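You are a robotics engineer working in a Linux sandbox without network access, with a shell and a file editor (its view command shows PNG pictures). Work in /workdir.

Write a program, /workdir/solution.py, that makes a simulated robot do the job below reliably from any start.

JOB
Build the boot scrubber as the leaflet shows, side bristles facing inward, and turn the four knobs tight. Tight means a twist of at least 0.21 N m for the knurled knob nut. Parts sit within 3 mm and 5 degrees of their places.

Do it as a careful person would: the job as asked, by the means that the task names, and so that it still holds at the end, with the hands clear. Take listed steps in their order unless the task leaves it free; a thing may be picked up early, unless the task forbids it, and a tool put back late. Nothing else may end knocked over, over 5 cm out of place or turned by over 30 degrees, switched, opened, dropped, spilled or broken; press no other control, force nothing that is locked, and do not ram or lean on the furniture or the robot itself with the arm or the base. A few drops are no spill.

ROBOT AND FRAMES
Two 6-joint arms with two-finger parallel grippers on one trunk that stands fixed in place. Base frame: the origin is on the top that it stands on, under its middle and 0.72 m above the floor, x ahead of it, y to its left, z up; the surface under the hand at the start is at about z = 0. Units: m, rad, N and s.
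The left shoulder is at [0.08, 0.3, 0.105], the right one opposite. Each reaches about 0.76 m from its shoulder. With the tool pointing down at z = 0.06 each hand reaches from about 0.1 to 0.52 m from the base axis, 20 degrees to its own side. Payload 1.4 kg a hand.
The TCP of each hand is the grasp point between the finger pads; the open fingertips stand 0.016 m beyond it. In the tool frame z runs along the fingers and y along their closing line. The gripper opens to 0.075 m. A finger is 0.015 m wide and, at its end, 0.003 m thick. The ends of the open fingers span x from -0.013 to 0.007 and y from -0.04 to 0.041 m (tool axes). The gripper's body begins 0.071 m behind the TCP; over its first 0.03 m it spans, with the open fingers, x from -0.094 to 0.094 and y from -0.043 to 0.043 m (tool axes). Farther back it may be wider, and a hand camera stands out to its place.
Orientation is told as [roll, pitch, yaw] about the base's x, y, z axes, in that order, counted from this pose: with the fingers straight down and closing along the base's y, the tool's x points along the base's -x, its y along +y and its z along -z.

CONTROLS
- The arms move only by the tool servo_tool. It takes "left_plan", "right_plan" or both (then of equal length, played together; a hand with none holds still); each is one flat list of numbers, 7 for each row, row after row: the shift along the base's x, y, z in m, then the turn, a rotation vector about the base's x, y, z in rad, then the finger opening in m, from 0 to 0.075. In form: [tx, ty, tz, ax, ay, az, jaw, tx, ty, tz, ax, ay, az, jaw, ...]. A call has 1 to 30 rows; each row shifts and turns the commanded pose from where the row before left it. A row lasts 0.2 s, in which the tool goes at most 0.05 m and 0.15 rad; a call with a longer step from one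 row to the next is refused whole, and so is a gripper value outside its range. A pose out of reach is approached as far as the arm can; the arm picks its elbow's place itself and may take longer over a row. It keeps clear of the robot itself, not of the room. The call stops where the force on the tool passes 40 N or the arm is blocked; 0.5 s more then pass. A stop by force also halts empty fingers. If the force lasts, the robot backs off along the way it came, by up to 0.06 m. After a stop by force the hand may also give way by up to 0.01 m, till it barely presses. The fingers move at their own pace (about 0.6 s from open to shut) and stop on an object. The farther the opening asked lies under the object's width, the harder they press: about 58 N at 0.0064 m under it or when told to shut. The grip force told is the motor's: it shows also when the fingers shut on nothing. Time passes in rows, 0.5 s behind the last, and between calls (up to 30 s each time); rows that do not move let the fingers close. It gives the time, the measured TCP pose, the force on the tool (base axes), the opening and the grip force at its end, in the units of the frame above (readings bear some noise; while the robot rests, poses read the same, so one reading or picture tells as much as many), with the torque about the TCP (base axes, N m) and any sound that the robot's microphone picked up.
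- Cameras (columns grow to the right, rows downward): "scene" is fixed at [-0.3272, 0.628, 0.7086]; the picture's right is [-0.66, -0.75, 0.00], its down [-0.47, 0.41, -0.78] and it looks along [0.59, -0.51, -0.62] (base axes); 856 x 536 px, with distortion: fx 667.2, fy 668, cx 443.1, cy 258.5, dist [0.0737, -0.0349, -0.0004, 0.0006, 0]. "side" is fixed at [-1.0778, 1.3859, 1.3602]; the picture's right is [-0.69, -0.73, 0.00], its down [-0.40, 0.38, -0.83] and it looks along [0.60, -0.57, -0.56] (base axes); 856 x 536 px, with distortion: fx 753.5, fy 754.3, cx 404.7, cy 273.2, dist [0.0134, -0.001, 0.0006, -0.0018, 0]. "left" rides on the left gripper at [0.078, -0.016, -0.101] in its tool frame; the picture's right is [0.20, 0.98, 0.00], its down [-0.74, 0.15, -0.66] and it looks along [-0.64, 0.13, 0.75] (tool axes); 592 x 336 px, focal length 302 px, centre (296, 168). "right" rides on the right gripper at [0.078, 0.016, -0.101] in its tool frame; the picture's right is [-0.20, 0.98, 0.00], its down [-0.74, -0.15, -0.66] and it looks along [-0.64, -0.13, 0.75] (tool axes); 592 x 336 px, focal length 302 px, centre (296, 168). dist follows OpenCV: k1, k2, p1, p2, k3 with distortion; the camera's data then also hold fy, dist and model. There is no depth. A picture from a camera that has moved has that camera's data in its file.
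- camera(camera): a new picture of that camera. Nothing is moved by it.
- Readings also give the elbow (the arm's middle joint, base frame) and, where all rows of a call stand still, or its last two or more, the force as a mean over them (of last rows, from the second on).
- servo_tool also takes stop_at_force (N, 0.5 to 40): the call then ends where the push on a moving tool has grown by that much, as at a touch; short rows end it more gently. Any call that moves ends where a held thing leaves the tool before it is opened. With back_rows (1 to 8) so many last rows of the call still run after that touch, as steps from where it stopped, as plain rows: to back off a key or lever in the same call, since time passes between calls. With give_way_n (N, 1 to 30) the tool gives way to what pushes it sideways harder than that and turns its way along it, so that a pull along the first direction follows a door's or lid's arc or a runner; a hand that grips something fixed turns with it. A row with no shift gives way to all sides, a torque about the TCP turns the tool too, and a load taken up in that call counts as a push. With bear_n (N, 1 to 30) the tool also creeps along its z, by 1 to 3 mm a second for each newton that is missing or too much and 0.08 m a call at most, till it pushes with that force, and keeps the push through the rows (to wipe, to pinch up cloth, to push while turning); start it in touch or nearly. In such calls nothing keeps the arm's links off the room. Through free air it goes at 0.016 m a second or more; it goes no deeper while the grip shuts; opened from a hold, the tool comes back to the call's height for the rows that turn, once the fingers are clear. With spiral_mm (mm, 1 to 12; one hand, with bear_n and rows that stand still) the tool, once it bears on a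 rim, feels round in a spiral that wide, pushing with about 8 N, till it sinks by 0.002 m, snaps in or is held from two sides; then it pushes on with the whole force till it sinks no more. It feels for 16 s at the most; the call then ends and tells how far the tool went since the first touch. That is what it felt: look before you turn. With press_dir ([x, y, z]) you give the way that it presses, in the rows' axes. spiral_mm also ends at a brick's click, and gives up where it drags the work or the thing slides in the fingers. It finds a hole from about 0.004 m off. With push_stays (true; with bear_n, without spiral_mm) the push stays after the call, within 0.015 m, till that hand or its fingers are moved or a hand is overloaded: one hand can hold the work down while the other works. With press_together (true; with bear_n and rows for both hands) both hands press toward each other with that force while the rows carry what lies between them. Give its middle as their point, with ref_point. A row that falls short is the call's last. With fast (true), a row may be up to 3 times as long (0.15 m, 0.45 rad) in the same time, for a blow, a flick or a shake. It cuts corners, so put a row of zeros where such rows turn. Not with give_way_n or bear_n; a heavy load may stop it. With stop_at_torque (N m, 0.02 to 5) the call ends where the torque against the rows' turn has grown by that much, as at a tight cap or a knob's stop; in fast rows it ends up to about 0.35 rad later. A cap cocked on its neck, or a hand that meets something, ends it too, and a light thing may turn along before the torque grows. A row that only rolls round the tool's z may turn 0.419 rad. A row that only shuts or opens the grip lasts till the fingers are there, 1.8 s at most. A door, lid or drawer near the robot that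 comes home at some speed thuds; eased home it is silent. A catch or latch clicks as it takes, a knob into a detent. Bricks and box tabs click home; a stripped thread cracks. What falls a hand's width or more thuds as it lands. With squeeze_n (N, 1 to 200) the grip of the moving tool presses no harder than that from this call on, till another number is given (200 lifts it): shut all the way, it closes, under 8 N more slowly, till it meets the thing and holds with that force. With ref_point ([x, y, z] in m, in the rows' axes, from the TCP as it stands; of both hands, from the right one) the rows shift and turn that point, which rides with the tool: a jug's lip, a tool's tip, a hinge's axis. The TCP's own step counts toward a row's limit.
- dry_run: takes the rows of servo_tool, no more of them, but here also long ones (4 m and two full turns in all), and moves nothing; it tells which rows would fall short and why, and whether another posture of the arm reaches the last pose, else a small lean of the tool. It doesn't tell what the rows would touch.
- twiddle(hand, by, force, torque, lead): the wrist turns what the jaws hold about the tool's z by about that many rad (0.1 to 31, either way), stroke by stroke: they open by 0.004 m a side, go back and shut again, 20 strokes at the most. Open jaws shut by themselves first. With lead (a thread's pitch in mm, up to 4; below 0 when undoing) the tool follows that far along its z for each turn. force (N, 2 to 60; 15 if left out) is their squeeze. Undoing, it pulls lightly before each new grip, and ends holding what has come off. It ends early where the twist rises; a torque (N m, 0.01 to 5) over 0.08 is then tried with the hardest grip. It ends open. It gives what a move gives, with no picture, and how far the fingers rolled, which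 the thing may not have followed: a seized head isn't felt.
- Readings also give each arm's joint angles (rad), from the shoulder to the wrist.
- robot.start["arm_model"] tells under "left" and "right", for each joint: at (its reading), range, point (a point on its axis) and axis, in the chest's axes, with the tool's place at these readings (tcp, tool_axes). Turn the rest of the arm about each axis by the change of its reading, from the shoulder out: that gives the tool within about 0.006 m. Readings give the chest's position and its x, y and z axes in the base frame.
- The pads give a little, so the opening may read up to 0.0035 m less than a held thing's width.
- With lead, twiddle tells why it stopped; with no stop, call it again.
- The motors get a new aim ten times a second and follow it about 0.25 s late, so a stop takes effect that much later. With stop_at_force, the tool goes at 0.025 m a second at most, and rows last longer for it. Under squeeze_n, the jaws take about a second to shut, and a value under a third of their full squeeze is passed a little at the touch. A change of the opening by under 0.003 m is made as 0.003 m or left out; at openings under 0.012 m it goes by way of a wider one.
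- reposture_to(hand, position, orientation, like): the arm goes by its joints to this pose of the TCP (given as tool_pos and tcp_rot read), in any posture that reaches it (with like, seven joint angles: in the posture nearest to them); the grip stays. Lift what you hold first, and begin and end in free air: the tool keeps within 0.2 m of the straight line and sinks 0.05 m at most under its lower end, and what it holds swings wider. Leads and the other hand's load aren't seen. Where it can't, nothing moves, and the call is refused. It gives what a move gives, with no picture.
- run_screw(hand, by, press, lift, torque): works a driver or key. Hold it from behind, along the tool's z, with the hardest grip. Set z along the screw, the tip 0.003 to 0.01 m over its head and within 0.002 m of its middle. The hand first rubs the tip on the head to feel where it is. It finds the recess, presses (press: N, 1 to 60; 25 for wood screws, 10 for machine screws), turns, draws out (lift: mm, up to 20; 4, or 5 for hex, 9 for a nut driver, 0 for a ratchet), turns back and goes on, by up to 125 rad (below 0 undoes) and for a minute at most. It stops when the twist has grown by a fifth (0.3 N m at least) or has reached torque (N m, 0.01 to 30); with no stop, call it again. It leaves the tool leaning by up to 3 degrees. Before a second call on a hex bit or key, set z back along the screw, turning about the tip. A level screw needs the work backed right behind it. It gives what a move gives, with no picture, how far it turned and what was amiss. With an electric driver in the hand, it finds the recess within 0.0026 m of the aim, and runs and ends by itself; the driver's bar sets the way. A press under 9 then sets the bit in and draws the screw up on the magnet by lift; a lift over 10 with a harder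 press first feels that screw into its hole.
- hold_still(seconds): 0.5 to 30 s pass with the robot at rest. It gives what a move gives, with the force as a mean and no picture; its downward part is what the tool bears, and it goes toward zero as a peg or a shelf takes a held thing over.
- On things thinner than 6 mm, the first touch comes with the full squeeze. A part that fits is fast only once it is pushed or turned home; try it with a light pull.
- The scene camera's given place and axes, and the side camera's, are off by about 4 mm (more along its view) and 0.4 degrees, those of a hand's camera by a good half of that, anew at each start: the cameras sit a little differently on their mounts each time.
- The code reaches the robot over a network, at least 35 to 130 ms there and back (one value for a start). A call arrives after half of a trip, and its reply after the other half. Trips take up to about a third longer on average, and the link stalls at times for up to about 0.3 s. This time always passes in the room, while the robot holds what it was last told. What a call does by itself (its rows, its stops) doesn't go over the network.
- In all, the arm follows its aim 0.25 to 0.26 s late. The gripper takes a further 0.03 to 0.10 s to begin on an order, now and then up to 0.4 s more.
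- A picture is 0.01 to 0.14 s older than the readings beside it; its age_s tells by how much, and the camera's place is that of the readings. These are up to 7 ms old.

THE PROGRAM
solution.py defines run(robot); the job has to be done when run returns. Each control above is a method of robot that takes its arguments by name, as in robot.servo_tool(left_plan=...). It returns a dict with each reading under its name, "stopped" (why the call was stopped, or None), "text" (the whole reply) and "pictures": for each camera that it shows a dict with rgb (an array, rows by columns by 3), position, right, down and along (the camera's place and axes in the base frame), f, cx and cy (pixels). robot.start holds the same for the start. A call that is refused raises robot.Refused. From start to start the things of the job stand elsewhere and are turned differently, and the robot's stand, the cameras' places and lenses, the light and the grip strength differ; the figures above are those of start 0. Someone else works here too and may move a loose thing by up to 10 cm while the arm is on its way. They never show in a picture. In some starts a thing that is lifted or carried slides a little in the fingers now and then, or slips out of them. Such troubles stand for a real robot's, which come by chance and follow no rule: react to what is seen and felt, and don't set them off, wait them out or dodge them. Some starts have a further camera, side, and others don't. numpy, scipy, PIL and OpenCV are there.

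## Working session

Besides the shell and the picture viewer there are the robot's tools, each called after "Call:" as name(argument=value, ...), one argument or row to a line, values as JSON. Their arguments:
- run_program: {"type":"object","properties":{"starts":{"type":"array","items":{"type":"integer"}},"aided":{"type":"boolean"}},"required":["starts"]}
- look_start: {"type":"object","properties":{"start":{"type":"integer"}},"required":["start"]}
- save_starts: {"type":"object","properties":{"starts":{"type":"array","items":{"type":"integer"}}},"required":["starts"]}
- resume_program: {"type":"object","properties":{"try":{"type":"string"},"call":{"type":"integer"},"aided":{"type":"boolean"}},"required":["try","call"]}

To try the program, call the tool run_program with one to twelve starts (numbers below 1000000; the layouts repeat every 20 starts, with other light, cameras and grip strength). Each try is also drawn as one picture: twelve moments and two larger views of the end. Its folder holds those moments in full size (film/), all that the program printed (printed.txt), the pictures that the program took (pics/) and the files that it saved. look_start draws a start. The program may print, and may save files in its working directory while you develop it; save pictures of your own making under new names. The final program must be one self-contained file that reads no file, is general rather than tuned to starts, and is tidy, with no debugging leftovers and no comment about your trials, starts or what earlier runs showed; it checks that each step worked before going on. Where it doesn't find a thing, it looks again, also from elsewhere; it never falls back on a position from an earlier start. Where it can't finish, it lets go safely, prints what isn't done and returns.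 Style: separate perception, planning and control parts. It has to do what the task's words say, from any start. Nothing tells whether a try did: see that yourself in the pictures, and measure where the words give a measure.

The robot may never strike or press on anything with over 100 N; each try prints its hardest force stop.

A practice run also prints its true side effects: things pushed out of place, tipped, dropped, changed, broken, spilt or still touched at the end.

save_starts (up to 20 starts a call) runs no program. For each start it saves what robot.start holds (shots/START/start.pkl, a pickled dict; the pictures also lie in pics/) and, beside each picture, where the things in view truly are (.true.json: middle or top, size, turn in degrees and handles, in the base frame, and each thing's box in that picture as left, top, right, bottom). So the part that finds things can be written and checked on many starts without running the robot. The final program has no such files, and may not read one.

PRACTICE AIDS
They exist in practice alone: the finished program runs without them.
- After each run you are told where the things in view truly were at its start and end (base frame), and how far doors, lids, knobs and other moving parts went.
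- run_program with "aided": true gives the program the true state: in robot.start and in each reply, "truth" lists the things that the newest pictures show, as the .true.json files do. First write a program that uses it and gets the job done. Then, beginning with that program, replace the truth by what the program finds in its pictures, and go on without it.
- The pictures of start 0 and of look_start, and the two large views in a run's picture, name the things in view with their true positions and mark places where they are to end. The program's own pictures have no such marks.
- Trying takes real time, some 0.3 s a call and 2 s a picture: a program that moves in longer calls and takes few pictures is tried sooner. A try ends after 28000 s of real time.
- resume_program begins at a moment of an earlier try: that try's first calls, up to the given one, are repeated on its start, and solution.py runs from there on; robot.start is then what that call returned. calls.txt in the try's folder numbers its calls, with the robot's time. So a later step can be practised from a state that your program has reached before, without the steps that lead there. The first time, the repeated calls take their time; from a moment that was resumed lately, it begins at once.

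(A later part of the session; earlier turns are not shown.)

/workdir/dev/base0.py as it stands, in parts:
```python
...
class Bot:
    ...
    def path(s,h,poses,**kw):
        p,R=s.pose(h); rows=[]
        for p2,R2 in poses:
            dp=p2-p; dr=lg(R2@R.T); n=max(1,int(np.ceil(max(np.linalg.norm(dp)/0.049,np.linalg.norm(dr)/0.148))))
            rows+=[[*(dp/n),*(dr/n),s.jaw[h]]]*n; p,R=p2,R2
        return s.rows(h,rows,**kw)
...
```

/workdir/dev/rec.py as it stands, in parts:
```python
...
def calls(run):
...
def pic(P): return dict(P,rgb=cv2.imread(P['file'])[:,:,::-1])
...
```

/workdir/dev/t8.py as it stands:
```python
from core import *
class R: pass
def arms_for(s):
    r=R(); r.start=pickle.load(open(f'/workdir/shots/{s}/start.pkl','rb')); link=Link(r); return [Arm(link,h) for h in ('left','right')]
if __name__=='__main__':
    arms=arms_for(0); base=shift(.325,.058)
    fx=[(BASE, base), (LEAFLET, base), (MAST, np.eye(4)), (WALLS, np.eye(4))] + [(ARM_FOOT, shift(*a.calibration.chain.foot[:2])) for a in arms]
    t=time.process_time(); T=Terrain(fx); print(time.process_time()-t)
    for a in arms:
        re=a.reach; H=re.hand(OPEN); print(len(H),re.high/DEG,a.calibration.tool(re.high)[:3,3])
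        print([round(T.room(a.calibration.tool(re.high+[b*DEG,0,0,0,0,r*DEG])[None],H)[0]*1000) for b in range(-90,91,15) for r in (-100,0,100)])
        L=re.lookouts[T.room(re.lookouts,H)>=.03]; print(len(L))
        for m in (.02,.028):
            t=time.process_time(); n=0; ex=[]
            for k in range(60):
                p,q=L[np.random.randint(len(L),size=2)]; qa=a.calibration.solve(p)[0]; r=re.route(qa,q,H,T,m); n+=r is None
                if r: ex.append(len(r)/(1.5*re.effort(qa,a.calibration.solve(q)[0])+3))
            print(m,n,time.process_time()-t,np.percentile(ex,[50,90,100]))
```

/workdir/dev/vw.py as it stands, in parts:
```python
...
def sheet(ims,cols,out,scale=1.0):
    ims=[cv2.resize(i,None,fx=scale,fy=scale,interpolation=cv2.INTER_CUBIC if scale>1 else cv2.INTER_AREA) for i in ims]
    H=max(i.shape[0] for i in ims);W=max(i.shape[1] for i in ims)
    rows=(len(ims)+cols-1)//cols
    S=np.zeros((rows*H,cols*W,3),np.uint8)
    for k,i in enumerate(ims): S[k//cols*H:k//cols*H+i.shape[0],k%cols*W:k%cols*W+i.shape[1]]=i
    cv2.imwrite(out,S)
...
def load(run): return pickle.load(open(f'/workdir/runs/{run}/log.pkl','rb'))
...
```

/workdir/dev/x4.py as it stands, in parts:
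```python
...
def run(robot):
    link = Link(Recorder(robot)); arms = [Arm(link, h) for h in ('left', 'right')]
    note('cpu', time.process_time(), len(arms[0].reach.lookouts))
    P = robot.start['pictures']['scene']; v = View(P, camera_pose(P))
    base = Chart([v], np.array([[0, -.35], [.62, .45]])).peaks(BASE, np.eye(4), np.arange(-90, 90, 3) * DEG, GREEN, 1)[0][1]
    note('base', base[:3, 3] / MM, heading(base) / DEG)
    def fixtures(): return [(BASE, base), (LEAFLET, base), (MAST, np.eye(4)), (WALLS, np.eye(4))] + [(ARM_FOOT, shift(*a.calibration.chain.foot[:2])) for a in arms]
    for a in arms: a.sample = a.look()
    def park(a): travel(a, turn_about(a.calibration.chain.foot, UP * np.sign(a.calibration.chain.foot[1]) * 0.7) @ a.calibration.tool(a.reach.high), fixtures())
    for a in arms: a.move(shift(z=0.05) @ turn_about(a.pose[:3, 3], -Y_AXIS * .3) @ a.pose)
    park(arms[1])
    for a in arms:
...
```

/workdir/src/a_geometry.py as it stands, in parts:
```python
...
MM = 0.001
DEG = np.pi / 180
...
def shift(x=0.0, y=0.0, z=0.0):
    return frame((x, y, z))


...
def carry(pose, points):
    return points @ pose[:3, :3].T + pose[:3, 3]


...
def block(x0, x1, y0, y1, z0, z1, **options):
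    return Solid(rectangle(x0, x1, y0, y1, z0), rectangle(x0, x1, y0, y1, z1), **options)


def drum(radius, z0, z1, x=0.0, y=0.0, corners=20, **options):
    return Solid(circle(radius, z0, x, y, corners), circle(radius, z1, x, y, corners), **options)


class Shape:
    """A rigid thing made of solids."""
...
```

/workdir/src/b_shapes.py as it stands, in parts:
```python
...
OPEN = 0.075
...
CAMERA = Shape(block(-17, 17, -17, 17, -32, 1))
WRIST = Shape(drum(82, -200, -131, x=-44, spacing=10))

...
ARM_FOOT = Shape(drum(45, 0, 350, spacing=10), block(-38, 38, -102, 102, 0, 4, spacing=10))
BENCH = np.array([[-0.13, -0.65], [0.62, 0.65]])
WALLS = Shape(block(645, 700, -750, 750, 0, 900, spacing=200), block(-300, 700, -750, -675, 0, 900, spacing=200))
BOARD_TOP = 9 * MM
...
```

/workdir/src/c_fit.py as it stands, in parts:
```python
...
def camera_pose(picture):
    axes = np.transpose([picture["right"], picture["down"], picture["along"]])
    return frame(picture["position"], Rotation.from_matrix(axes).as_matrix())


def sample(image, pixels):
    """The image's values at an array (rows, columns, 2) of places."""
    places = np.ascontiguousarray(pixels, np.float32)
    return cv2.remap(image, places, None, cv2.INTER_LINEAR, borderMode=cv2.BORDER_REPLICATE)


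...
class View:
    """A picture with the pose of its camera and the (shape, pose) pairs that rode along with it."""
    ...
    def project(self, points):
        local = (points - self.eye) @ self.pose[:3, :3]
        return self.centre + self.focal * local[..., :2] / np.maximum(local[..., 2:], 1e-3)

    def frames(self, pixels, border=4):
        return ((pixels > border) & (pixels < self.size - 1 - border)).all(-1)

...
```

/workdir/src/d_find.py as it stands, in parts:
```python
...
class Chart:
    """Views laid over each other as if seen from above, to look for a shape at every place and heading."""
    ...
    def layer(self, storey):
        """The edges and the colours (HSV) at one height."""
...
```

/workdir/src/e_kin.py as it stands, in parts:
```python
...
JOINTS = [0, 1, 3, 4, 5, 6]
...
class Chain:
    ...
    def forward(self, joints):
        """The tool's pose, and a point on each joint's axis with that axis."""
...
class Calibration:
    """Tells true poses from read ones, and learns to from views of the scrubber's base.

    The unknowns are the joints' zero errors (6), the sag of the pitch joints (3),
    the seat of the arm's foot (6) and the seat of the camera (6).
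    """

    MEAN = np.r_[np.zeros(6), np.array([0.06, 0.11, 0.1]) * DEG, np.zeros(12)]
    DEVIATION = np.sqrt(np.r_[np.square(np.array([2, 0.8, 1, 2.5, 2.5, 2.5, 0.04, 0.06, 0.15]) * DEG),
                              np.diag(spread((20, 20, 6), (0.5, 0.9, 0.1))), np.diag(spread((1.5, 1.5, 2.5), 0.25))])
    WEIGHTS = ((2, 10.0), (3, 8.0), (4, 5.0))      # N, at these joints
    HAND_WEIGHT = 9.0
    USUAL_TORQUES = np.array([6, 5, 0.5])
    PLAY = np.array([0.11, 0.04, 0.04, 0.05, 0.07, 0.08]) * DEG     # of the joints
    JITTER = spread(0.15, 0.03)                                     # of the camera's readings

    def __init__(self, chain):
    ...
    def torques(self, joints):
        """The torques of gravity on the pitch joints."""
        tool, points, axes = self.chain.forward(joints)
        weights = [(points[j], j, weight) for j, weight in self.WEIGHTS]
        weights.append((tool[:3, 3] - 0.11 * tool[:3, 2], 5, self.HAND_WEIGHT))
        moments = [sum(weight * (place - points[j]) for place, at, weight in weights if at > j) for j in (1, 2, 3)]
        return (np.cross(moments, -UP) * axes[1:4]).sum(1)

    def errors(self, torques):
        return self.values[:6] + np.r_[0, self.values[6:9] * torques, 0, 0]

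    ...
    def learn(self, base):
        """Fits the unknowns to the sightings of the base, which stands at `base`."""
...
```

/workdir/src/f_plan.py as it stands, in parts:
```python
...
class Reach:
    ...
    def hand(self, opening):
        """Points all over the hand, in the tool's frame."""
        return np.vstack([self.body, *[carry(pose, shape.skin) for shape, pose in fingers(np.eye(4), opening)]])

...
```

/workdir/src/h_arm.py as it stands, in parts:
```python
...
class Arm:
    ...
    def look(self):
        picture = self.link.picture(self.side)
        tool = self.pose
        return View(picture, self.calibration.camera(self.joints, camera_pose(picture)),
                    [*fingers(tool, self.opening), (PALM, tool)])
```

```bash
cd /workdir; grep -H "recentred" runs/011_*/notes.txt | cut -c1-150; grep -H travel runs/011_*/notes.txt | grep -v None | cut -c1-260; grep -h sight runs/011_*/notes.txt | awk '{for(i=1;i<=NF;i++) if($i=="sight") print $(i+4)}' | sort -n | head -8 | xargs; tail -qn1 runs/011_*/notes.txt | xargs; grep need runs/011_start0/notes.txt
```

```text
runs/011_start0/notes.txt:[  42   96.6] recentred [317.068  53.676   0.   ] -0.8114039894807316 feet 605.6465470965197
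runs/011_start1/notes.txt:[  45  107.1] recentred [336.129  63.018   0.   ] 0.35949774619550007 feet 603.6737746602662
runs/011_start12/notes.txt:[  43   99.2] recentred [319.882  60.771   0.   ] 0.8905815821533146 feet 600.6196208200819
runs/011_start15/notes.txt:[  41   93.1] recentred [331.63   54.223   0.   ] -0.35994010807420374 feet 603.0933220843157
runs/011_start16/notes.txt:[  43   95.3] recentred [372.976  55.801   0.   ] -0.08574896936026885 feet 597.0565533299801
runs/011_start17/notes.txt:[  42   95.4] recentred [323.101  61.236   0.   ] 1.347284535368359 feet 598.5509727772758
runs/011_start19/notes.txt:[  42  100.1] recentred [323.557  59.252   0.   ] 0.05518278646401483 feet 604.8449786325777
runs/011_start4/notes.txt:[  41   85.2] recentred [333.347  44.149   0.   ] -2.797374804881845 feet 600.9465229218705
runs/011_start5/notes.txt:[  42   97.3] recentred [318.526  63.376   0.   ] 0.9371568047911457 feet 599.0214942059434
runs/011_start7/notes.txt:[  41   96.2] recentred [321.432  52.362   0.   ] -1.2675157557245784 feet 596.8254027711505
runs/011_start8/notes.txt:[  43   93.8] recentred [319.007  45.993   0.   ] -2.2028704512288746 feet 607.4241850869214
runs/011_start9/notes.txt:[  42   91.8] recentred [329.405  61.132   0.   ] 0.6054194009429587 feet 600.9959383125611
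runs/011_start0/notes.txt:[  62  127.0] travel right [ 238.996 -451.562  159.447] 11 stopped in row 9 (right hand): the arm was blocked (forearm on something outside); the commanded pose is now the measured one 0.05
runs/011_start0/notes.txt:[  64  128.7] travel right [ 333.125 -432.673  175.586] 7 stopped in row 5 (right hand): the arm was blocked (forearm on something outside); the commanded pose is now the measured one 0.03
runs/011_start0/notes.txt:[  68  134.3] travel right [ 268.141 -507.859  157.693] 18 stopped in row 9 (right hand): the arm was blocked (forearm on something outside); the commanded pose is now the measured one 0.05
runs/011_start1/notes.txt:[  63  134.6] travel right [ 269.455 -165.42   193.842] 11 stopped in row 3 (right hand): the arm was blocked; the commanded pose is now the measured one 0.04
runs/011_start1/notes.txt:[  65  135.9] travel right [ 238.996 -451.862  159.447] 9 stopped in row 4 (right hand): the arm was blocked; the commanded pose is now the measured one 0.04
runs/011_start1/notes.txt:[  69  140.1] travel right [ 333.125 -432.973  175.586] 9 stopped in row 8 (right hand): the arm was blocked (forearm on something outside); the commanded pose is now the measured one 0.03
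runs/011_start1/notes.txt:[  71  141.5] travel right [ 268.141 -508.159  157.693] 9 stopped in row 4 (right hand): the arm was blocked (forearm on something outside); the commanded pose is now the measured one 0.03
runs/011_start12/notes.txt:[  59  125.5] travel right [ 372.653 -413.408  168.831] 20 stopped in row 16 (right hand): the arm was blocked (forearm on something outside); the commanded pose is now the measured one 0.05
runs/011_start12/notes.txt:[  63  131.1] travel right [ 239.096 -451.562  159.447] 17 stopped in row 12 (right hand): the arm was blocked; the commanded pose is now the measured one 0.05
runs/011_start12/notes.txt:[  67  136.0] travel right [ 333.225 -432.673  175.586] 9 stopped in row 8 (right hand): the arm was blocked (forearm on something outside); the commanded pose is now the measured one 0.04
runs/011_start12/notes.txt:[  69  137.4] travel right [ 268.241 -507.859  157.693] 9 stopped in row 4 (right hand): the arm was blocked (forearm on something outside); the commanded pose is now the measured one 0.03
runs/011_start15/notes.txt:[  61  123.2] travel right [ 238.896 -451.862  159.447] 10 stopped in row 9 (right hand): the arm was blocked; the commanded pose is now the measured one 0.04
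runs/011_start16/notes.txt:[  59  121.8] travel right [ 372.453 -413.608  168.831] 21 stopped in row 17 (right hand): the arm was blocked (forearm on something outside); the commanded pose is now the measured one 0.05
runs/011_start16/notes.txt:[  63  126.3] travel right [ 238.896 -451.762  159.447] 11 stopped in row 9 (right hand): the arm was blocked; the commanded pose is now the measured one 0.04
runs/011_start17/notes.txt:[  58  121.5] travel right [ 372.553 -413.508  168.831] 21 stopped in row 16 (right hand): the arm was blocked; the commanded pose is now the measured one 0.06
runs/011_start17/notes.txt:[  62  127.2] travel right [ 238.996 -451.662  159.447] 17 stopped in row 12 (right hand): the arm was blocked; the commanded pose is now the measured one 0.05
runs/011_start17/notes.txt:[  64  128.7] travel right [ 371.018 -309.447  168.148] 8 stopped in row 3 (right hand): the arm was blocked; the commanded pose is now the measured one 0.03
runs/011_start17/notes.txt:[  66  129.8] travel right [ 448.89  -396.324  180.185] 10 stopped in row 3 (right hand): the arm was blocked; the commanded pose is now the measured one 0.03
runs/011_start17/notes.txt:[  68  131.2] travel right [ 268.141 -507.959  157.693] 7 stopped in row 4 (right hand): the arm was blocked (forearm on something outside); the commanded pose is now the measured one 0.04
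runs/011_start19/notes.txt:[  58  125.5] travel right [ 372.553 -413.708  168.831] 21 stopped in row 11 (right hand): the arm was blocked; the commanded pose is now the measured one 0.06
runs/011_start19/notes.txt:[  62  130.9] travel right [ 238.996 -451.862  159.447] 17 stopped in row 12 (right hand): the arm was blocked; the commanded pose is now the measured one 0.05
runs/011_start19/notes.txt:[  68  136.9] travel right [ 268.141 -508.159  157.693] 10 stopped in row 3 (right hand): the arm was blocked (forearm on something outside); the commanded pose is now the measured one 0.04
runs/011_start4/notes.txt:[  61  115.2] travel right [ 238.896 -451.762  159.447] 11 stopped in row 9 (right hand): the arm was blocked; the commanded pose is now the measured one 0.04
runs/011_start4/notes.txt:[  63  116.5] travel right [ 333.025 -432.873  175.586] 7 stopped in row 4 (right hand): the arm was blocked; the commanded pose is now the measured one 0.02
runs/011_start4/notes.txt:[  69  124.2] travel right [ 268.041 -508.059  157.693] 21 stopped in row 11 (right hand): the arm was blocked (forearm on something outside); the commanded pose is now the measured one 0.03
runs/011_start5/notes.txt:[  58  123.2] travel right [ 372.253 -413.408  168.831] 20 stopped in row 14 (right hand): the arm was blocked; the commanded pose is now the measured one 0.05
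runs/011_start5/notes.txt:[  62  128.8] travel right [ 238.696 -451.562  159.447] 17 stopped in row 12 (right hand): the arm was blocked; the commanded pose is now the measured one 0.05
runs/011_start5/notes.txt:[  66  133.7] travel right [ 332.825 -432.673  175.586] 8 stopped in row 8 (right hand): the arm was blocked (forearm on something outside); the commanded pose is now the measured one 0.04
runs/011_start5/notes.txt:[  68  135.0] travel right [ 267.841 -507.859  157.693] 9 stopped in row 4 (right hand): the arm was blocked (forearm on something outside); the commanded pose is now the measured one 0.04
runs/011_start7/notes.txt:[  57  122.4] travel right [ 372.553 -413.508  168.831] 22 stopped in row 15 (right hand): the arm was blocked; the commanded pose is now the measured one 0.06
runs/011_start7/notes.txt:[  61  126.8] travel right [ 238.996 -451.662  159.447] 11 stopped in row 9 (right hand): the arm was blocked (forearm on something outside); the commanded pose is now the measured one 0.03
runs/011_start7/notes.txt:[  63  128.4] travel right [ 333.125 -432.773  175.586] 7 stopped in row 5 (right hand): the arm was blocked (forearm on something outside); the commanded pose is now the measured one 0.03
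runs/011_start7/notes.txt:[  67  134.3] travel right [ 268.141 -507.959  157.693] 18 stopped in row 11 (right hand): the arm was blocked (forearm on something outside); the commanded pose is now the measured one 0.05
runs/011_start8/notes.txt:[  63  124.8] travel right [ 238.996 -451.662  159.447] 11 stopped in row 9 (right hand): the arm was blocked; the commanded pose is now the measured one 0.04
runs/011_start8/notes.txt:[  65  126.2] travel right [ 333.125 -432.773  175.586] 7 stopped in row 4 (right hand): the arm was blocked (forearm on something outside); the commanded pose is now the measured one 0.04
runs/011_start8/notes.txt:[  69  131.7] travel right [ 268.141 -507.959  157.693] 18 stopped in row 10 (right hand): the force on the tool passed its limit at 40 N (the readings are from after the stop); the commanded pose is now the measured one 0.05
runs/011_start9/notes.txt:[  60  118.9] travel right [ 269.455 -165.22   193.842] 11 stopped in row 3 (right hand): the arm was blocked; the commanded pose is now the measured one 0.04
runs/011_start9/notes.txt:[  62  120.1] travel right [ 238.996 -451.662  159.447] 8 stopped in row 3 (right hand): the arm was blocked; the commanded pose is now the measured one 0.04
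runs/011_start9/notes.txt:[  66  124.2] travel right [ 333.125 -432.773  175.586] 9 stopped in row 8 (right hand): the arm was blocked (forearm on something outside); the commanded pose is now the measured one 0.04
runs/011_start9/notes.txt:[  68  125.4] travel right [ 268.141 -507.959  157.693] 9 stopped in row 3 (right hand): the arm was blocked (forearm on something outside); the commanded pose is now the measured one 0.05
0.3 0.58 0.61 0.65 0.74 0.74 0.75 0.77
[ 72 139.4] cpu 11.77241046 [ 75 147.3] cpu 15.27707455 [ 73 143.4] cpu 11.789680848 [ 71 136.6] cpu 11.729360458 [ 73 140.5] cpu 11.584696821 [ 72 136.8] cpu 11.655094631 [ 72 142.9] cpu 11.067629398 [ 71 127.4] cpu 11.478270482 [ 72 140.8] cpu 13.019443418 [ 71 139.5] cpu 12.794574534 [ 73 136.9] cpu 14.243730679 [ 72 131.2] cpu 13.195395757
[  44  100.5] need 0.8422159501193802 [1. 1. 1.]
[  46  102.6] need 0.7179950005599731 [0.677 1.    1.   ]
[  48  104.4] need 0.6188674082558274 [0.541 1.    1.   ]
[  50  106.9] need 0.5396383376625038 [0.49 1.   1.  ]
[  52  109.2] need 0.4705486595562503 [0.452 1.    1.   ]
[  54  112.2] need 0.4079676594465432 [0.363 0.881 1.   ]
[  56  114.7] need 0.3565294139590355 [0.295 0.858 1.   ]
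[  59  122.7] need 0.8588037892216887 [1. 1. 1.]
[  61  124.7] need 0.7463958021528042 [0.8 1.  1. ]
[  63  127.0] need 0.6513387910295264 [0.566 1.    1.   ]
[  65  128.7] need 0.575060143659055 [0.507 1.    1.   ]
[  67  131.8] need 0.5060792468021513 [0.488 1.    1.   ]
[  69  134.3] need 0.44664492993382 [0.447 0.857 1.   ]
[  71  136.6] need 0.3928745088433178 [0.382 0.714 1.   ]
```

```bash
cd /workdir/dev; python - <<'E'
from rec import *
for s in (0,8,17):
    C=calls(f'011_start{s}')
    for i,(n,kw,r) in enumerate(C):
        if n=='servo_tool' and (r['stopped'] or (s==0 and i>57)): print(s,i,np.round(np.array(r['right_joint angles'])[JOINTS]/DEG),'elbow',np.round(np.array(r['right_elbow'])/MM),'tool',np.round(np.array(r['right_tool_pos'])/MM),r['right_wrist_force'],(r['stopped'] or '')[30:90])
E
ls ../runs/011_start8/film; python - <<'E'
import sys; sys.path.insert(0,'/workdir/dev')
from vw import *
import glob
f=sorted(glob.glob('/workdir/runs/011_start8/film/*'))
sheet([cv2.imread(x) for x in f[-5:-1]],2,'/workdir/v/a.png',1)
E
```

```text
0 58 [-38.  -2. 105.  61.  63.  94.] elbow [  67. -306.  369.] tool [ 384. -409.  181.] [-0.4, 2.1, 0.9] 
0 60 [-27. -17. 135.  48.  48.  79.] elbow [  11. -275.  358.] tool [ 321. -270.  129.] [-3.1, 1.1, -1.2] 
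0 62 [-56. -20. 124.  66.  65.  83.] elbow [  21. -243.  354.] tool [ 271. -416.  148.] [2.7, -0.7, 1.8]  the arm was blocked (forearm on something outside); the com
0 64 [-55. -19. 124.  67.  52.  92.] elbow [  23. -246.  355.] tool [ 294. -397.  174.] [-1.4, 0.9, 0.0]  the arm was blocked (forearm on something outside); the com
0 66 [  2. -24. 122.  61.  56.  78.] elbow [ -29. -303.  345.] tool [ 280. -165.  197.] [0.0, -0.9, -0.1] 
0 68 [-45. -11. 116.  59.  55.  66.] elbow [  39. -279.  364.] tool [ 331. -388.  172.] [0.5, 0.2, 0.3]  the arm was blocked (forearm on something outside); the com
0 70 [ 6. -1. 99. 58. 73. 87.] elbow [  75. -298.  369.] tool [ 401. -172.  193.] [-1.1, 0.0, -0.5] 
0 72 [-40. -10.  81.  83.  90.   0.] elbow [  40. -283.  365.] tool [ 252. -461.  266.] [1.5, 0.1, 0.6] 
8 63 [-56. -21. 122.  64.  66.  87.] elbow [  20. -240.  352.] tool [ 277. -430.  158.] [0.1, 0.8, -0.9]  the arm was blocked; the commanded pose is now the measured
8 65 [-55. -20. 122.  64.  60.  91.] elbow [  20. -242.  353.] tool [ 290. -419.  169.] [-1.2, -0.8, 0.0]  the arm was blocked (forearm on something outside); the com
8 69 [-45. -11. 115.  59.  56.  70.] elbow [  39. -280.  364.] tool [ 337. -394.  175.] [1.4, -0.4, 0.1] : the force on the tool passed its limit at 40 N (the readin
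17 58 [-40.  -5. 100.  65.  65.  86.] elbow [  59. -299.  368.] tool [ 371. -417.  209.] [-0.5, 2.0, -1.3] : the arm was blocked; the commanded pose is now the measure
17 62 [-59. -22. 121.  74.  67.  92.] elbow [  21. -233.  350.] tool [ 251. -417.  161.] [0.1, 0.6, 0.3] : the arm was blocked; the commanded pose is now the measure
17 64 [-58. -21. 121.  74.  66.  91.] elbow [  21. -236.  351.] tool [ 257. -414.  162.] [-0.2, -0.2, 0.2]  the arm was blocked; the commanded pose is now the measured
17 66 [-57. -20. 119.  75.  65.  90.] elbow [  22. -242.  353.] tool [ 263. -408.  167.] [0.2, -0.6, 1.6]  the arm was blocked; the commanded pose is now the measured
17 68 [-57. -19. 118.  78.  62.  83.] elbow [  24. -245.  355.] tool [ 262. -395.  175.] [0.4, 0.5, 2.4]  the arm was blocked (forearm on something outside); the com
00_0s.png
01_16s.png
02_23s.png
03_39s.png
04_55s.png
05_70s.png
06_76s.png
07_87s.png
08_100s.png
09_116s.png
10_125s.png
11_137s.png
```

View /workdir/v/a.png

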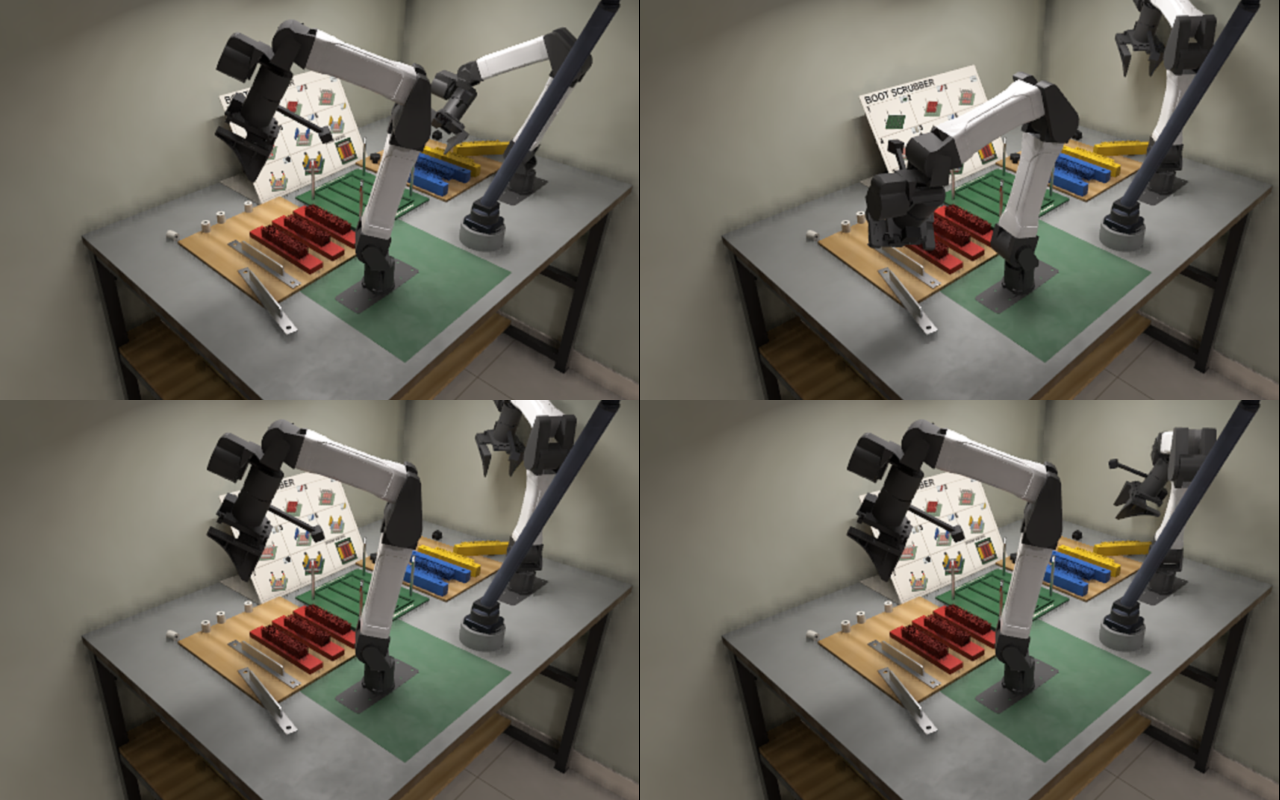

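```bash
cd /workdir/dev; python - <<'E'
from rec import *
from t8 import arms_for
for s in (0,1,8,17,16,19):
    C=calls(f'011_start{s}'); a=arms_for(s)[1]; a.calibration.values=pickle.load(open(f'/workdir/runs/011_start{s}/survey.pkl','rb'))['cal']['right'][0]
    for i,(n,kw,r) in enumerate(C):
        if n=='servo_tool' and 'right_plan' in kw:
            a.link.readings=r; T=a.pose; q=a.joints
            _,pts,ax=a.calibration.chain.forward(q+a.calibration.errors(a.calibration.torques(q))); pts=carry(a.calibration.seat,pts)
            H=carry(T,a.reach.hand(OPEN)); k=H[:,1].argmin()
            if r['stopped'] or H[k,1]<-0.56: print(s,i,'STOP' if r['stopped'] else '    ','pitch',np.round(pts[3]/MM),'wrist',np.round(carry(T,a.calibration.chain.wrist)/MM),'miny',np.round(H[k]/MM),np.round(a.reach.hand(OPEN)[k]/MM))
E
python - <<'E'
import sys; sys.path.insert(0,'/workdir/dev')
from vw import *
sheet([cv2.imread(f'/workdir/shots/{s}/pics/000_{c}.png') for s,c in ((0,'side'),(16,'scene'),(11,'scene'),(1,'side'))],2,'/workdir/v/a.png',1)
E
```

```text
0 58      pitch [ 260. -466.  373.] wrist [ 273. -478.  301.] miny [ 260. -564.  310.] [-106.   53. -200.]
0 62 STOP pitch [ 158. -454.  351.] wrist [ 163. -462.  278.] miny [ 162. -546.  287.] [ -92.   66. -186.]
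0 64 STOP pitch [ 162. -456.  350.] wrist [ 165. -461.  276.] miny [ 169. -549.  289.] [ -69.   78. -200.]
0 68 STOP pitch [ 214. -459.  358.] wrist [ 225. -471.  286.] miny [ 232. -558.  303.] [-110.   48. -200.]
1 57      pitch [ 259. -463.  377.] wrist [ 276. -476.  306.] miny [ 263. -563.  315.] [-106.   53. -200.]
1 61 STOP pitch [ 165. -455.  346.] wrist [ 171. -463.  273.] miny [ 148. -547.  282.] [-106.   53. -200.]
8 59      pitch [ 261. -477.  373.] wrist [ 273. -485.  300.] miny [ 259. -572.  309.] [-106.   53. -200.]
8 63 STOP pitch [ 151. -458.  356.] wrist [ 158. -468.  283.] miny [ 153. -552.  294.] [ -92.   66. -186.]
8 65 STOP pitch [ 154. -458.  354.] wrist [ 161. -467.  281.] miny [ 167. -551.  308.] [ -69.   78. -200.]
8 69 STOP pitch [ 209. -468.  356.] wrist [ 221. -479.  284.] miny [ 226. -566.  300.] [-110.   48. -200.]
17 58 STOP pitch [ 252. -453.  409.] wrist [ 273. -469.  340.] miny [ 271. -554.  367.] [-110.   48. -200.]
17 62 STOP pitch [ 149. -447.  373.] wrist [ 156. -455.  299.] miny [ 150. -539.  311.] [ -92.   66. -186.]
17 64 STOP pitch [ 154. -447.  372.] wrist [ 160. -456.  298.] miny [ 157. -540.  309.] [ -92.   66. -186.]
17 66 STOP pitch [ 161. -449.  375.] wrist [ 167. -456.  302.] miny [ 167. -540.  311.] [ -92.   66. -186.]
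17 68 STOP pitch [ 162. -452.  377.] wrist [ 167. -457.  304.] miny [ 152. -543.  316.] [-106.   53. -200.]
16 59 STOP pitch [ 254. -458.  391.] wrist [ 271. -472.  320.] miny [ 260. -558.  337.] [-110.   48. -200.]
16 63 STOP pitch [ 157. -451.  353.] wrist [ 163. -457.  279.] miny [ 161. -541.  287.] [ -92.   66. -186.]
19 58 STOP pitch [ 232. -453.  435.] wrist [ 252. -468.  365.] miny [ 235. -550.  394.] [-126.    0. -200.]
19 62 STOP pitch [ 157. -447.  371.] wrist [ 166. -458.  298.] miny [ 166. -541.  313.] [ -92.   66. -186.]
19 68 STOP pitch [ 205. -457.  327.] wrist [ 210. -461.  253.] miny [ 225. -549.  255.] [ -69.   78. -200.]
```

View /workdir/v/a.png

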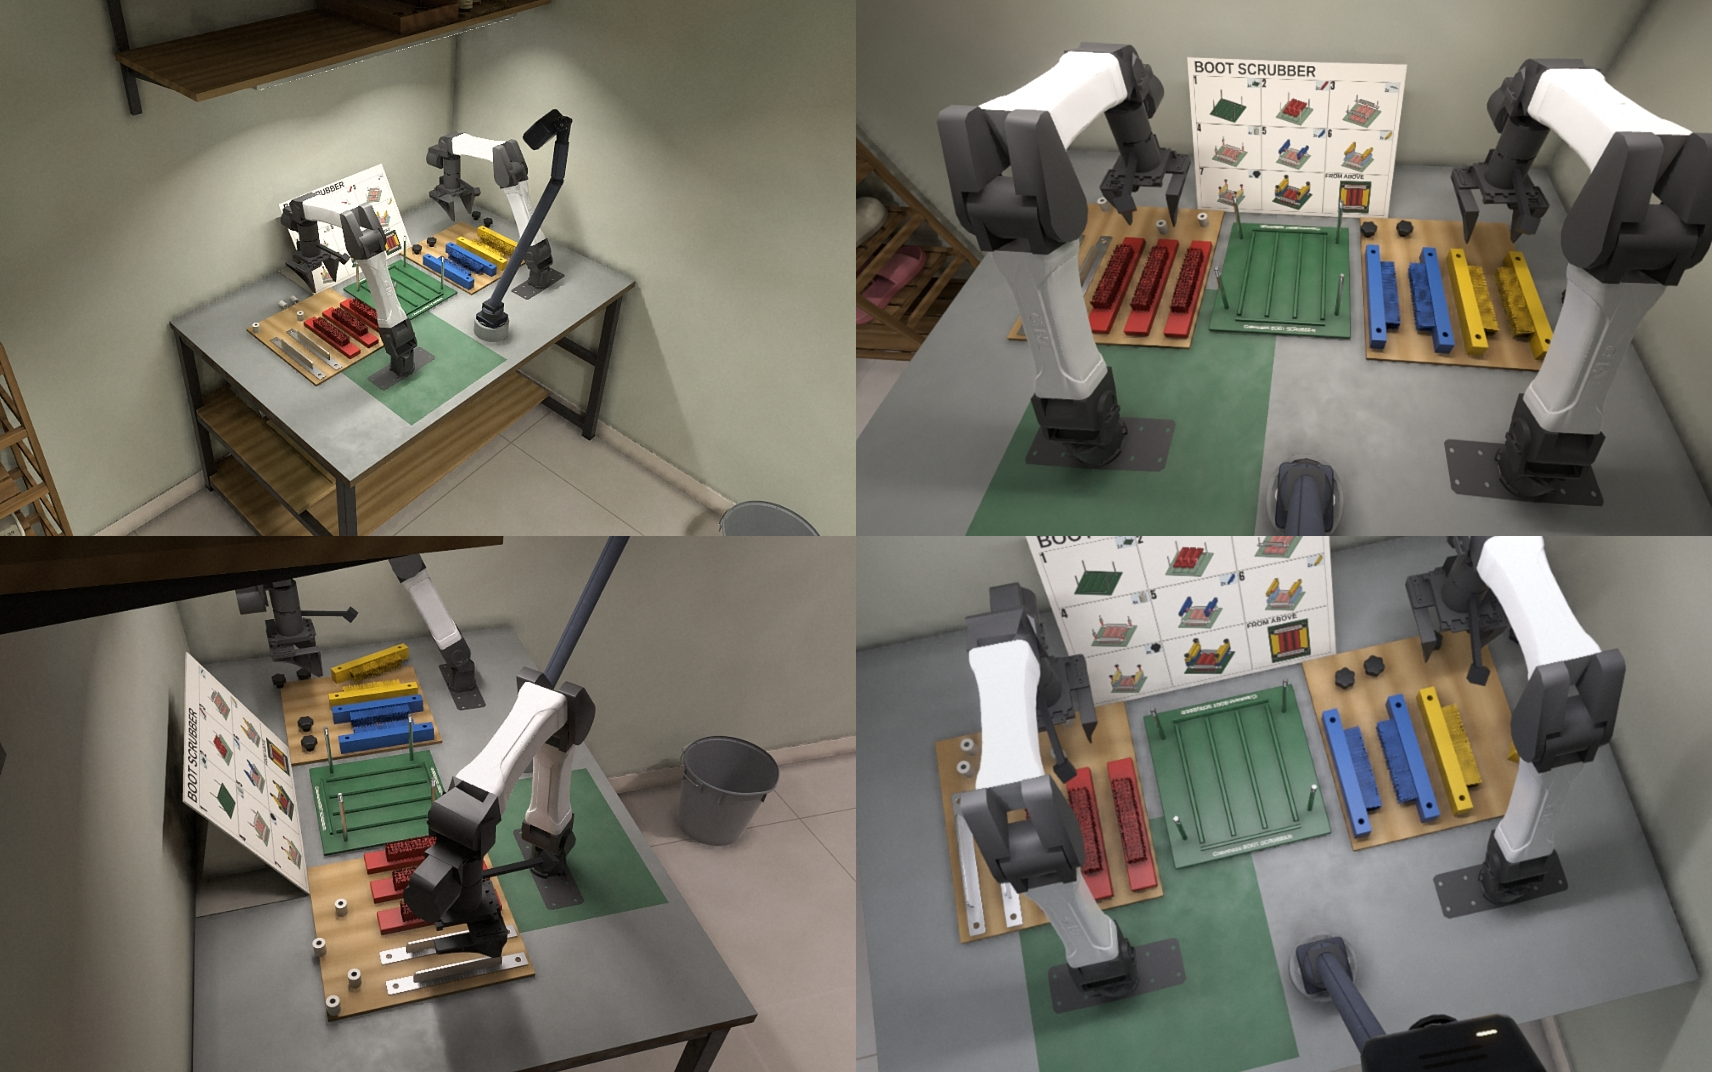

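```bash
cd /workdir/dev; python - <<'E'
from core import *
ims=[]
for s,c in ((0,'side'),(1,'side'),(11,'scene'),(16,'scene'),(7,'scene'),(9,'scene')):
    P=pickle.load(open(f'/workdir/shots/{s}/start.pkl','rb'))['pictures'][c]; v=View(P,camera_pose(P))
    X,Y=np.meshgrid(np.arange(.8,-.3,-.002),np.arange(.8,-.8,-.002),indexing='ij')
    px=v.project(np.dstack([X,Y,0*X])); im=(sample(v.image,px)*v.frames(px)[...,None])[:,:,::-1].clip(0,255).astype(np.uint8).copy()
    for y in np.arange(-.7,.71,.1): cv2.line(im,(int((.8-y)/.002),0),(int((.8-y)/.002),12),(0,255,255)); cv2.putText(im,f'{y:.1f}',(int((.8-y)/.002)-12,24),0,.4,(0,255,255))
    for y in (-.5,-.55,-.6): cv2.line(im,(int((.8-y)/.002),30),(int((.8-y)/.002),550),(0,0,255))
    for x in (.6,.65,-.13): cv2.line(im,(0,int((.8-x)/.002)),(800,int((.8-x)/.002)),(0,0,255))
    ims.append(im)
sheet(ims,2,'/workdir/v/a.png',.85)
E
```

```text
(no output)
```

View /workdir/v/a.png

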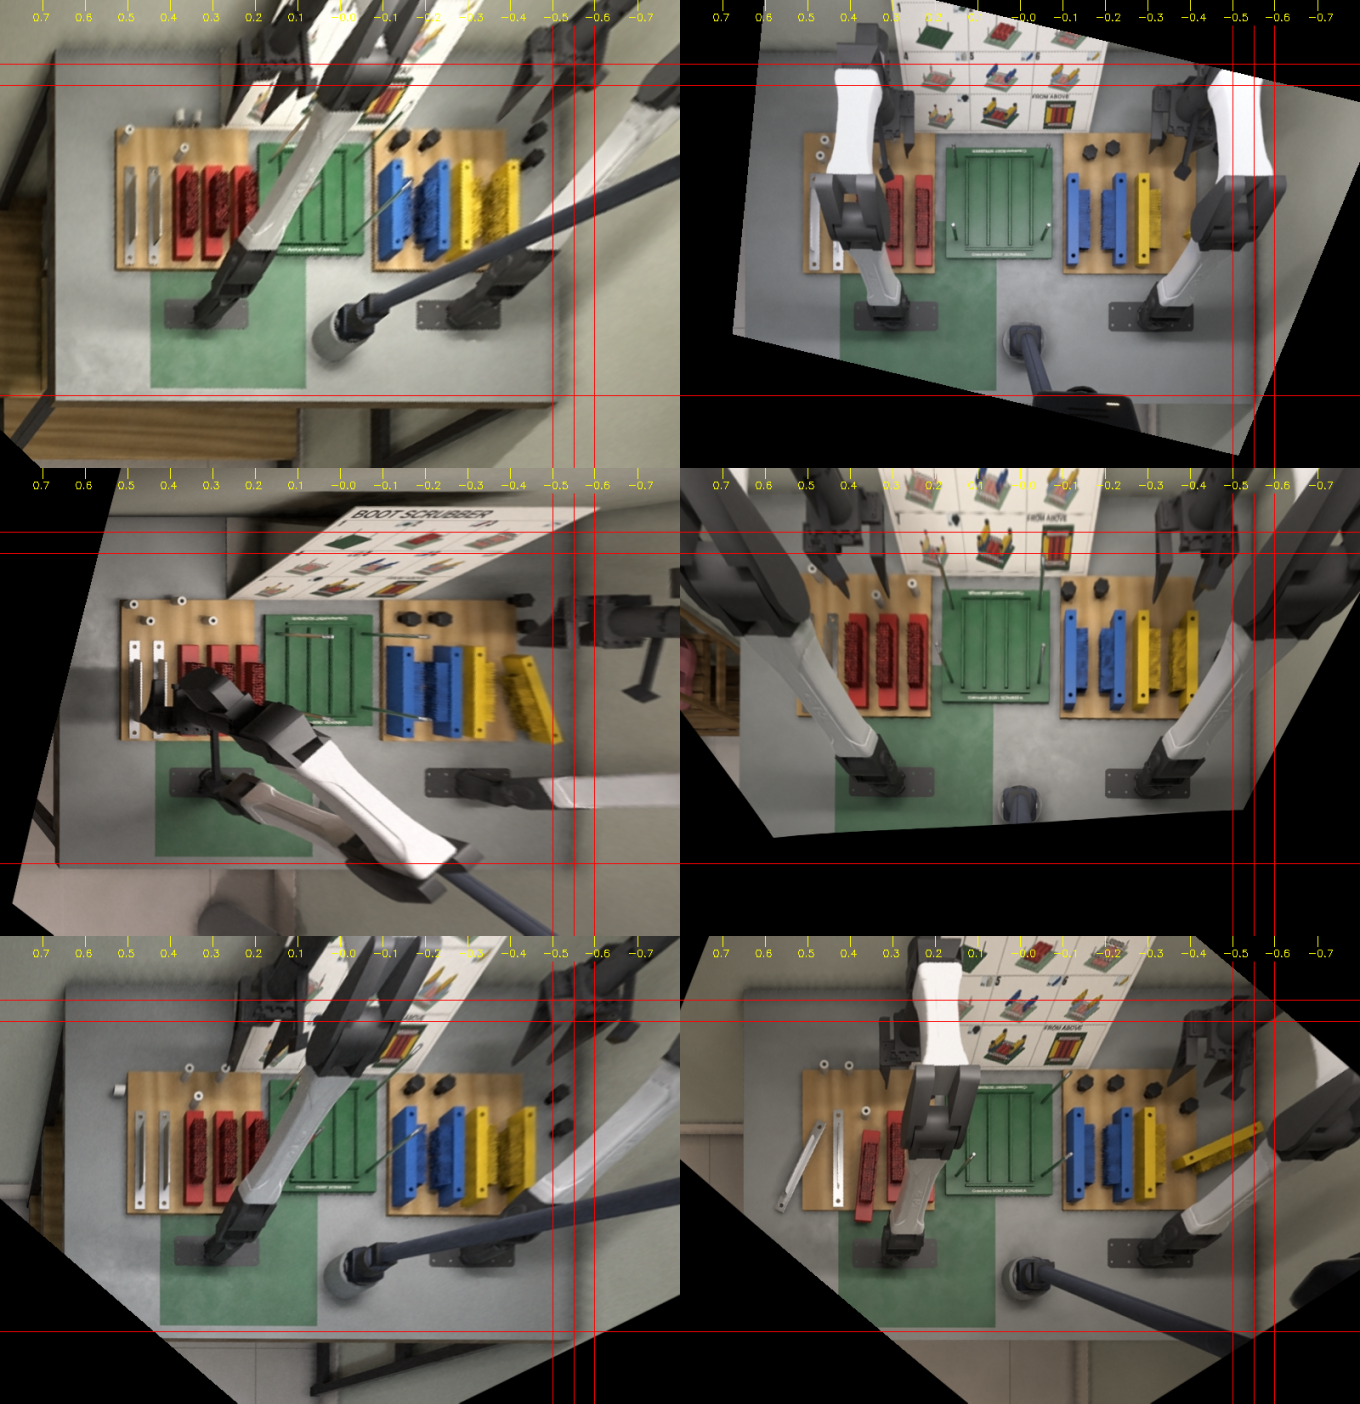

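```bash
cd /workdir/dev; cat > t9.py <<'E'
from rec import *
from t8 import arms_for
SC=np.array([MM]*3+[DEG]*3)
for s in (0,1,4,5,7,8,9,12,15,16,17,19):
    D=pickle.load(open(f'/workdir/runs/011_start{s}/survey.pkl','rb')); B=shift(.375 if s==16 else .325,.058); o=[]
    for a in arms_for(s):
        c=a.calibration; c.sightings=D['cal'][a.side][2]; c.learn(B); c.learn(B)
        o.append(f"{np.round(c.values[9:15]/SC,1)} sd {np.round(np.sqrt(np.diag(c.covariance))[9:11]/MM,1)} j0 {c.values[0]/DEG:.1f}")
    print(s,*o)
E
python t9.py
```

```text
0 [ 4.4  3.4 -2.2  0.3 -0.8  0. ] sd [0.5 0.4] j0 -0.7 [13.  -2.2 -1.1 -0.4 -0.5 -0. ] sd [0.5 0.5] j0 -0.1
1 [-9.6 -1.3 -0.9  0.1 -1.  -0. ] sd [0.4 0.3] j0 0.4 [-13.4  -4.9   2.9  -0.2  -1.    0. ] sd [0.5 0.6] j0 0.1
4 [-20.5   0.8   1.1   0.2  -0.8  -0. ] sd [0.4 0.4] j0 0.2 [ 8.8  0.6 -2.1 -0.2 -1.2  0. ] sd [0.5 0.6] j0 0.5
5 [10.4 -1.8 -3.4  0.2 -0.1 -0. ] sd [0.4 0.4] j0 0.7 [ 0.6 -0.7 -1.1 -0.3 -1.3 -0. ] sd [0.5 0.6] j0 -0.3
7 [-1.8 -1.8 -0.5  0.3 -1.   0. ] sd [0.4 0.4] j0 -0.1 [11.4  1.5 -4.1 -0.1 -1.  -0. ] sd [0.5 0.5] j0 -0.6
8 [-3.7  5.6 -0.9  0.2 -0.8  0. ] sd [0.5 0.4] j0 -0.5 [19.6 -1.4 -5.8  0.3 -0.8 -0. ] sd [0.6 0.5] j0 -0.1
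9 [-1.9  0.2 -0.8  0.3 -0.6 -0. ] sd [0.7 0.5] j0 0.0 [-8.2 -0.8 -0.1 -0.2 -0.8 -0. ] sd [0.6 0.7] j0 0.0
12 [ 8.9  1.4 -0.2  0.  -0.7 -0. ] sd [0.5 0.5] j0 0.3 [-0.5  0.9 -0.2 -0.3 -0.4  0. ] sd [0.4 0.5] j0 0.2
15 [-7.1  4.8  1.9 -0.2 -0.8 -0. ] sd [0.7 0.6] j0 2.1 [-4.4  0.7  1.5 -0.2 -0.7  0. ] sd [0.6 0.6] j0 0.2
16 [ 1.7  0.4 -1.6  0.2 -0.9 -0. ] sd [0.5 0.5] j0 0.1 [ 2.6  3.3 -2.1 -0.3 -1.   0. ] sd [0.7 0.6] j0 0.5
17 [ 7.6  2.2 -3.2  0.1 -1.  -0. ] sd [0.5 0.5] j0 0.1 [-6.5  3.8  2.  -0.2 -1.   0. ] sd [0.6 0.6] j0 0.5
19 [ 1.7  1.6 -1.4  0.1 -0.9  0. ] sd [0.4 0.5] j0 -0.1 [ 1.1 -3.3  0.2 -0.3 -1.4 -0. ] sd [0.5 0.7] j0 -0.5
```

```bash
cd /workdir; python - <<'E'
p='src/b_shapes.py'; s=open(p).read()
s=s.replace("drum(82, -200","drum(88, -200")
s=s.replace("BENCH = np.array([[-0.13, -0.65], [0.62, 0.65]])","BENCH = np.array([[-0.14, -0.545], [0.68, 0.655]])")
s=s.replace("WALLS = Shape(block(645, 700, -750, 750, 0, 900, spacing=200), block(-300, 700, -750, -675, 0, 900, spacing=200))","WALLS = Shape(block(675, 750, -750, 750, 0, 900, spacing=200), block(-300, 750, -750, -545, 0, 900, spacing=200))")
open(p,'w').write(s)
p='src/e_kin.py'; s=open(p).read()
s=s.replace("np.array([2, 0.8, 1, 2.5","np.array([1.5, 0.8, 1, 2.5")
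open(p,'w').write(s)
E
cat > dev/sv.py <<'E'
from rec import *
from t8 import arms_for
import json
SC=np.array([MM]*3+[DEG]*3)
STARTS=(0,1,4,5,7,8,9,12,15,16,17,19)
def survey(s):
    run=f'/workdir/runs/011_start{s}'; D=pickle.load(open(run+'/survey.pkl','rb')); B=shift(.375 if s==16 else .325,.058); C=calls(run); out={}
    for a in arms_for(s):
        c=a.calibration; c.sightings=D['cal'][a.side][2]; c.learn(B); c.learn(B); out[a.side]=[]
        for side,n,*_ in D['views']:
            if side!=a.side: continue
            a.link.readings=C[n-1][2]; P=pic(C[n][2]['pictures'][side]); a.link.picture=lambda _:P
            out[side].append(a.look())
    return B,out
def truths(s):
    T={}
    for f in glob.glob(f'/workdir/shots/{s%20}/pics/*.true.json'):
        for t in json.load(open(f))['things']: T[(t['name'],tuple(t['centre']))]=t
    return list(T.values())
if __name__=='__main__':
    ims=[]
    for s in (0,8,15,17):
        B,V=survey(s)
        for side in V:
            ch=Chart(V[side],np.array([[0.02,0.06],[.62,.66]]) if side=='left' else np.array([[0.02,-.6],[.62,0]]))
            e,c=ch.layer(7); rgb=cv2.cvtColor(c,cv2.COLOR_HSV2BGR).clip(0,255).astype(np.uint8)
            ed=cv2.cvtColor(np.dstack([np.angle(e)%(2*np.pi)/DEG,np.ones(e.shape),np.abs(e)*255]).astype(np.float32),cv2.COLOR_HSV2BGR).clip(0,255).astype(np.uint8)
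            ims+=[rgb[::-1,::-1],ed[::-1,::-1]]
    sheet(ims,4,'/workdir/v/a.png',1.4)
E
cd dev; python sv.py
```

```text
(no output)
```

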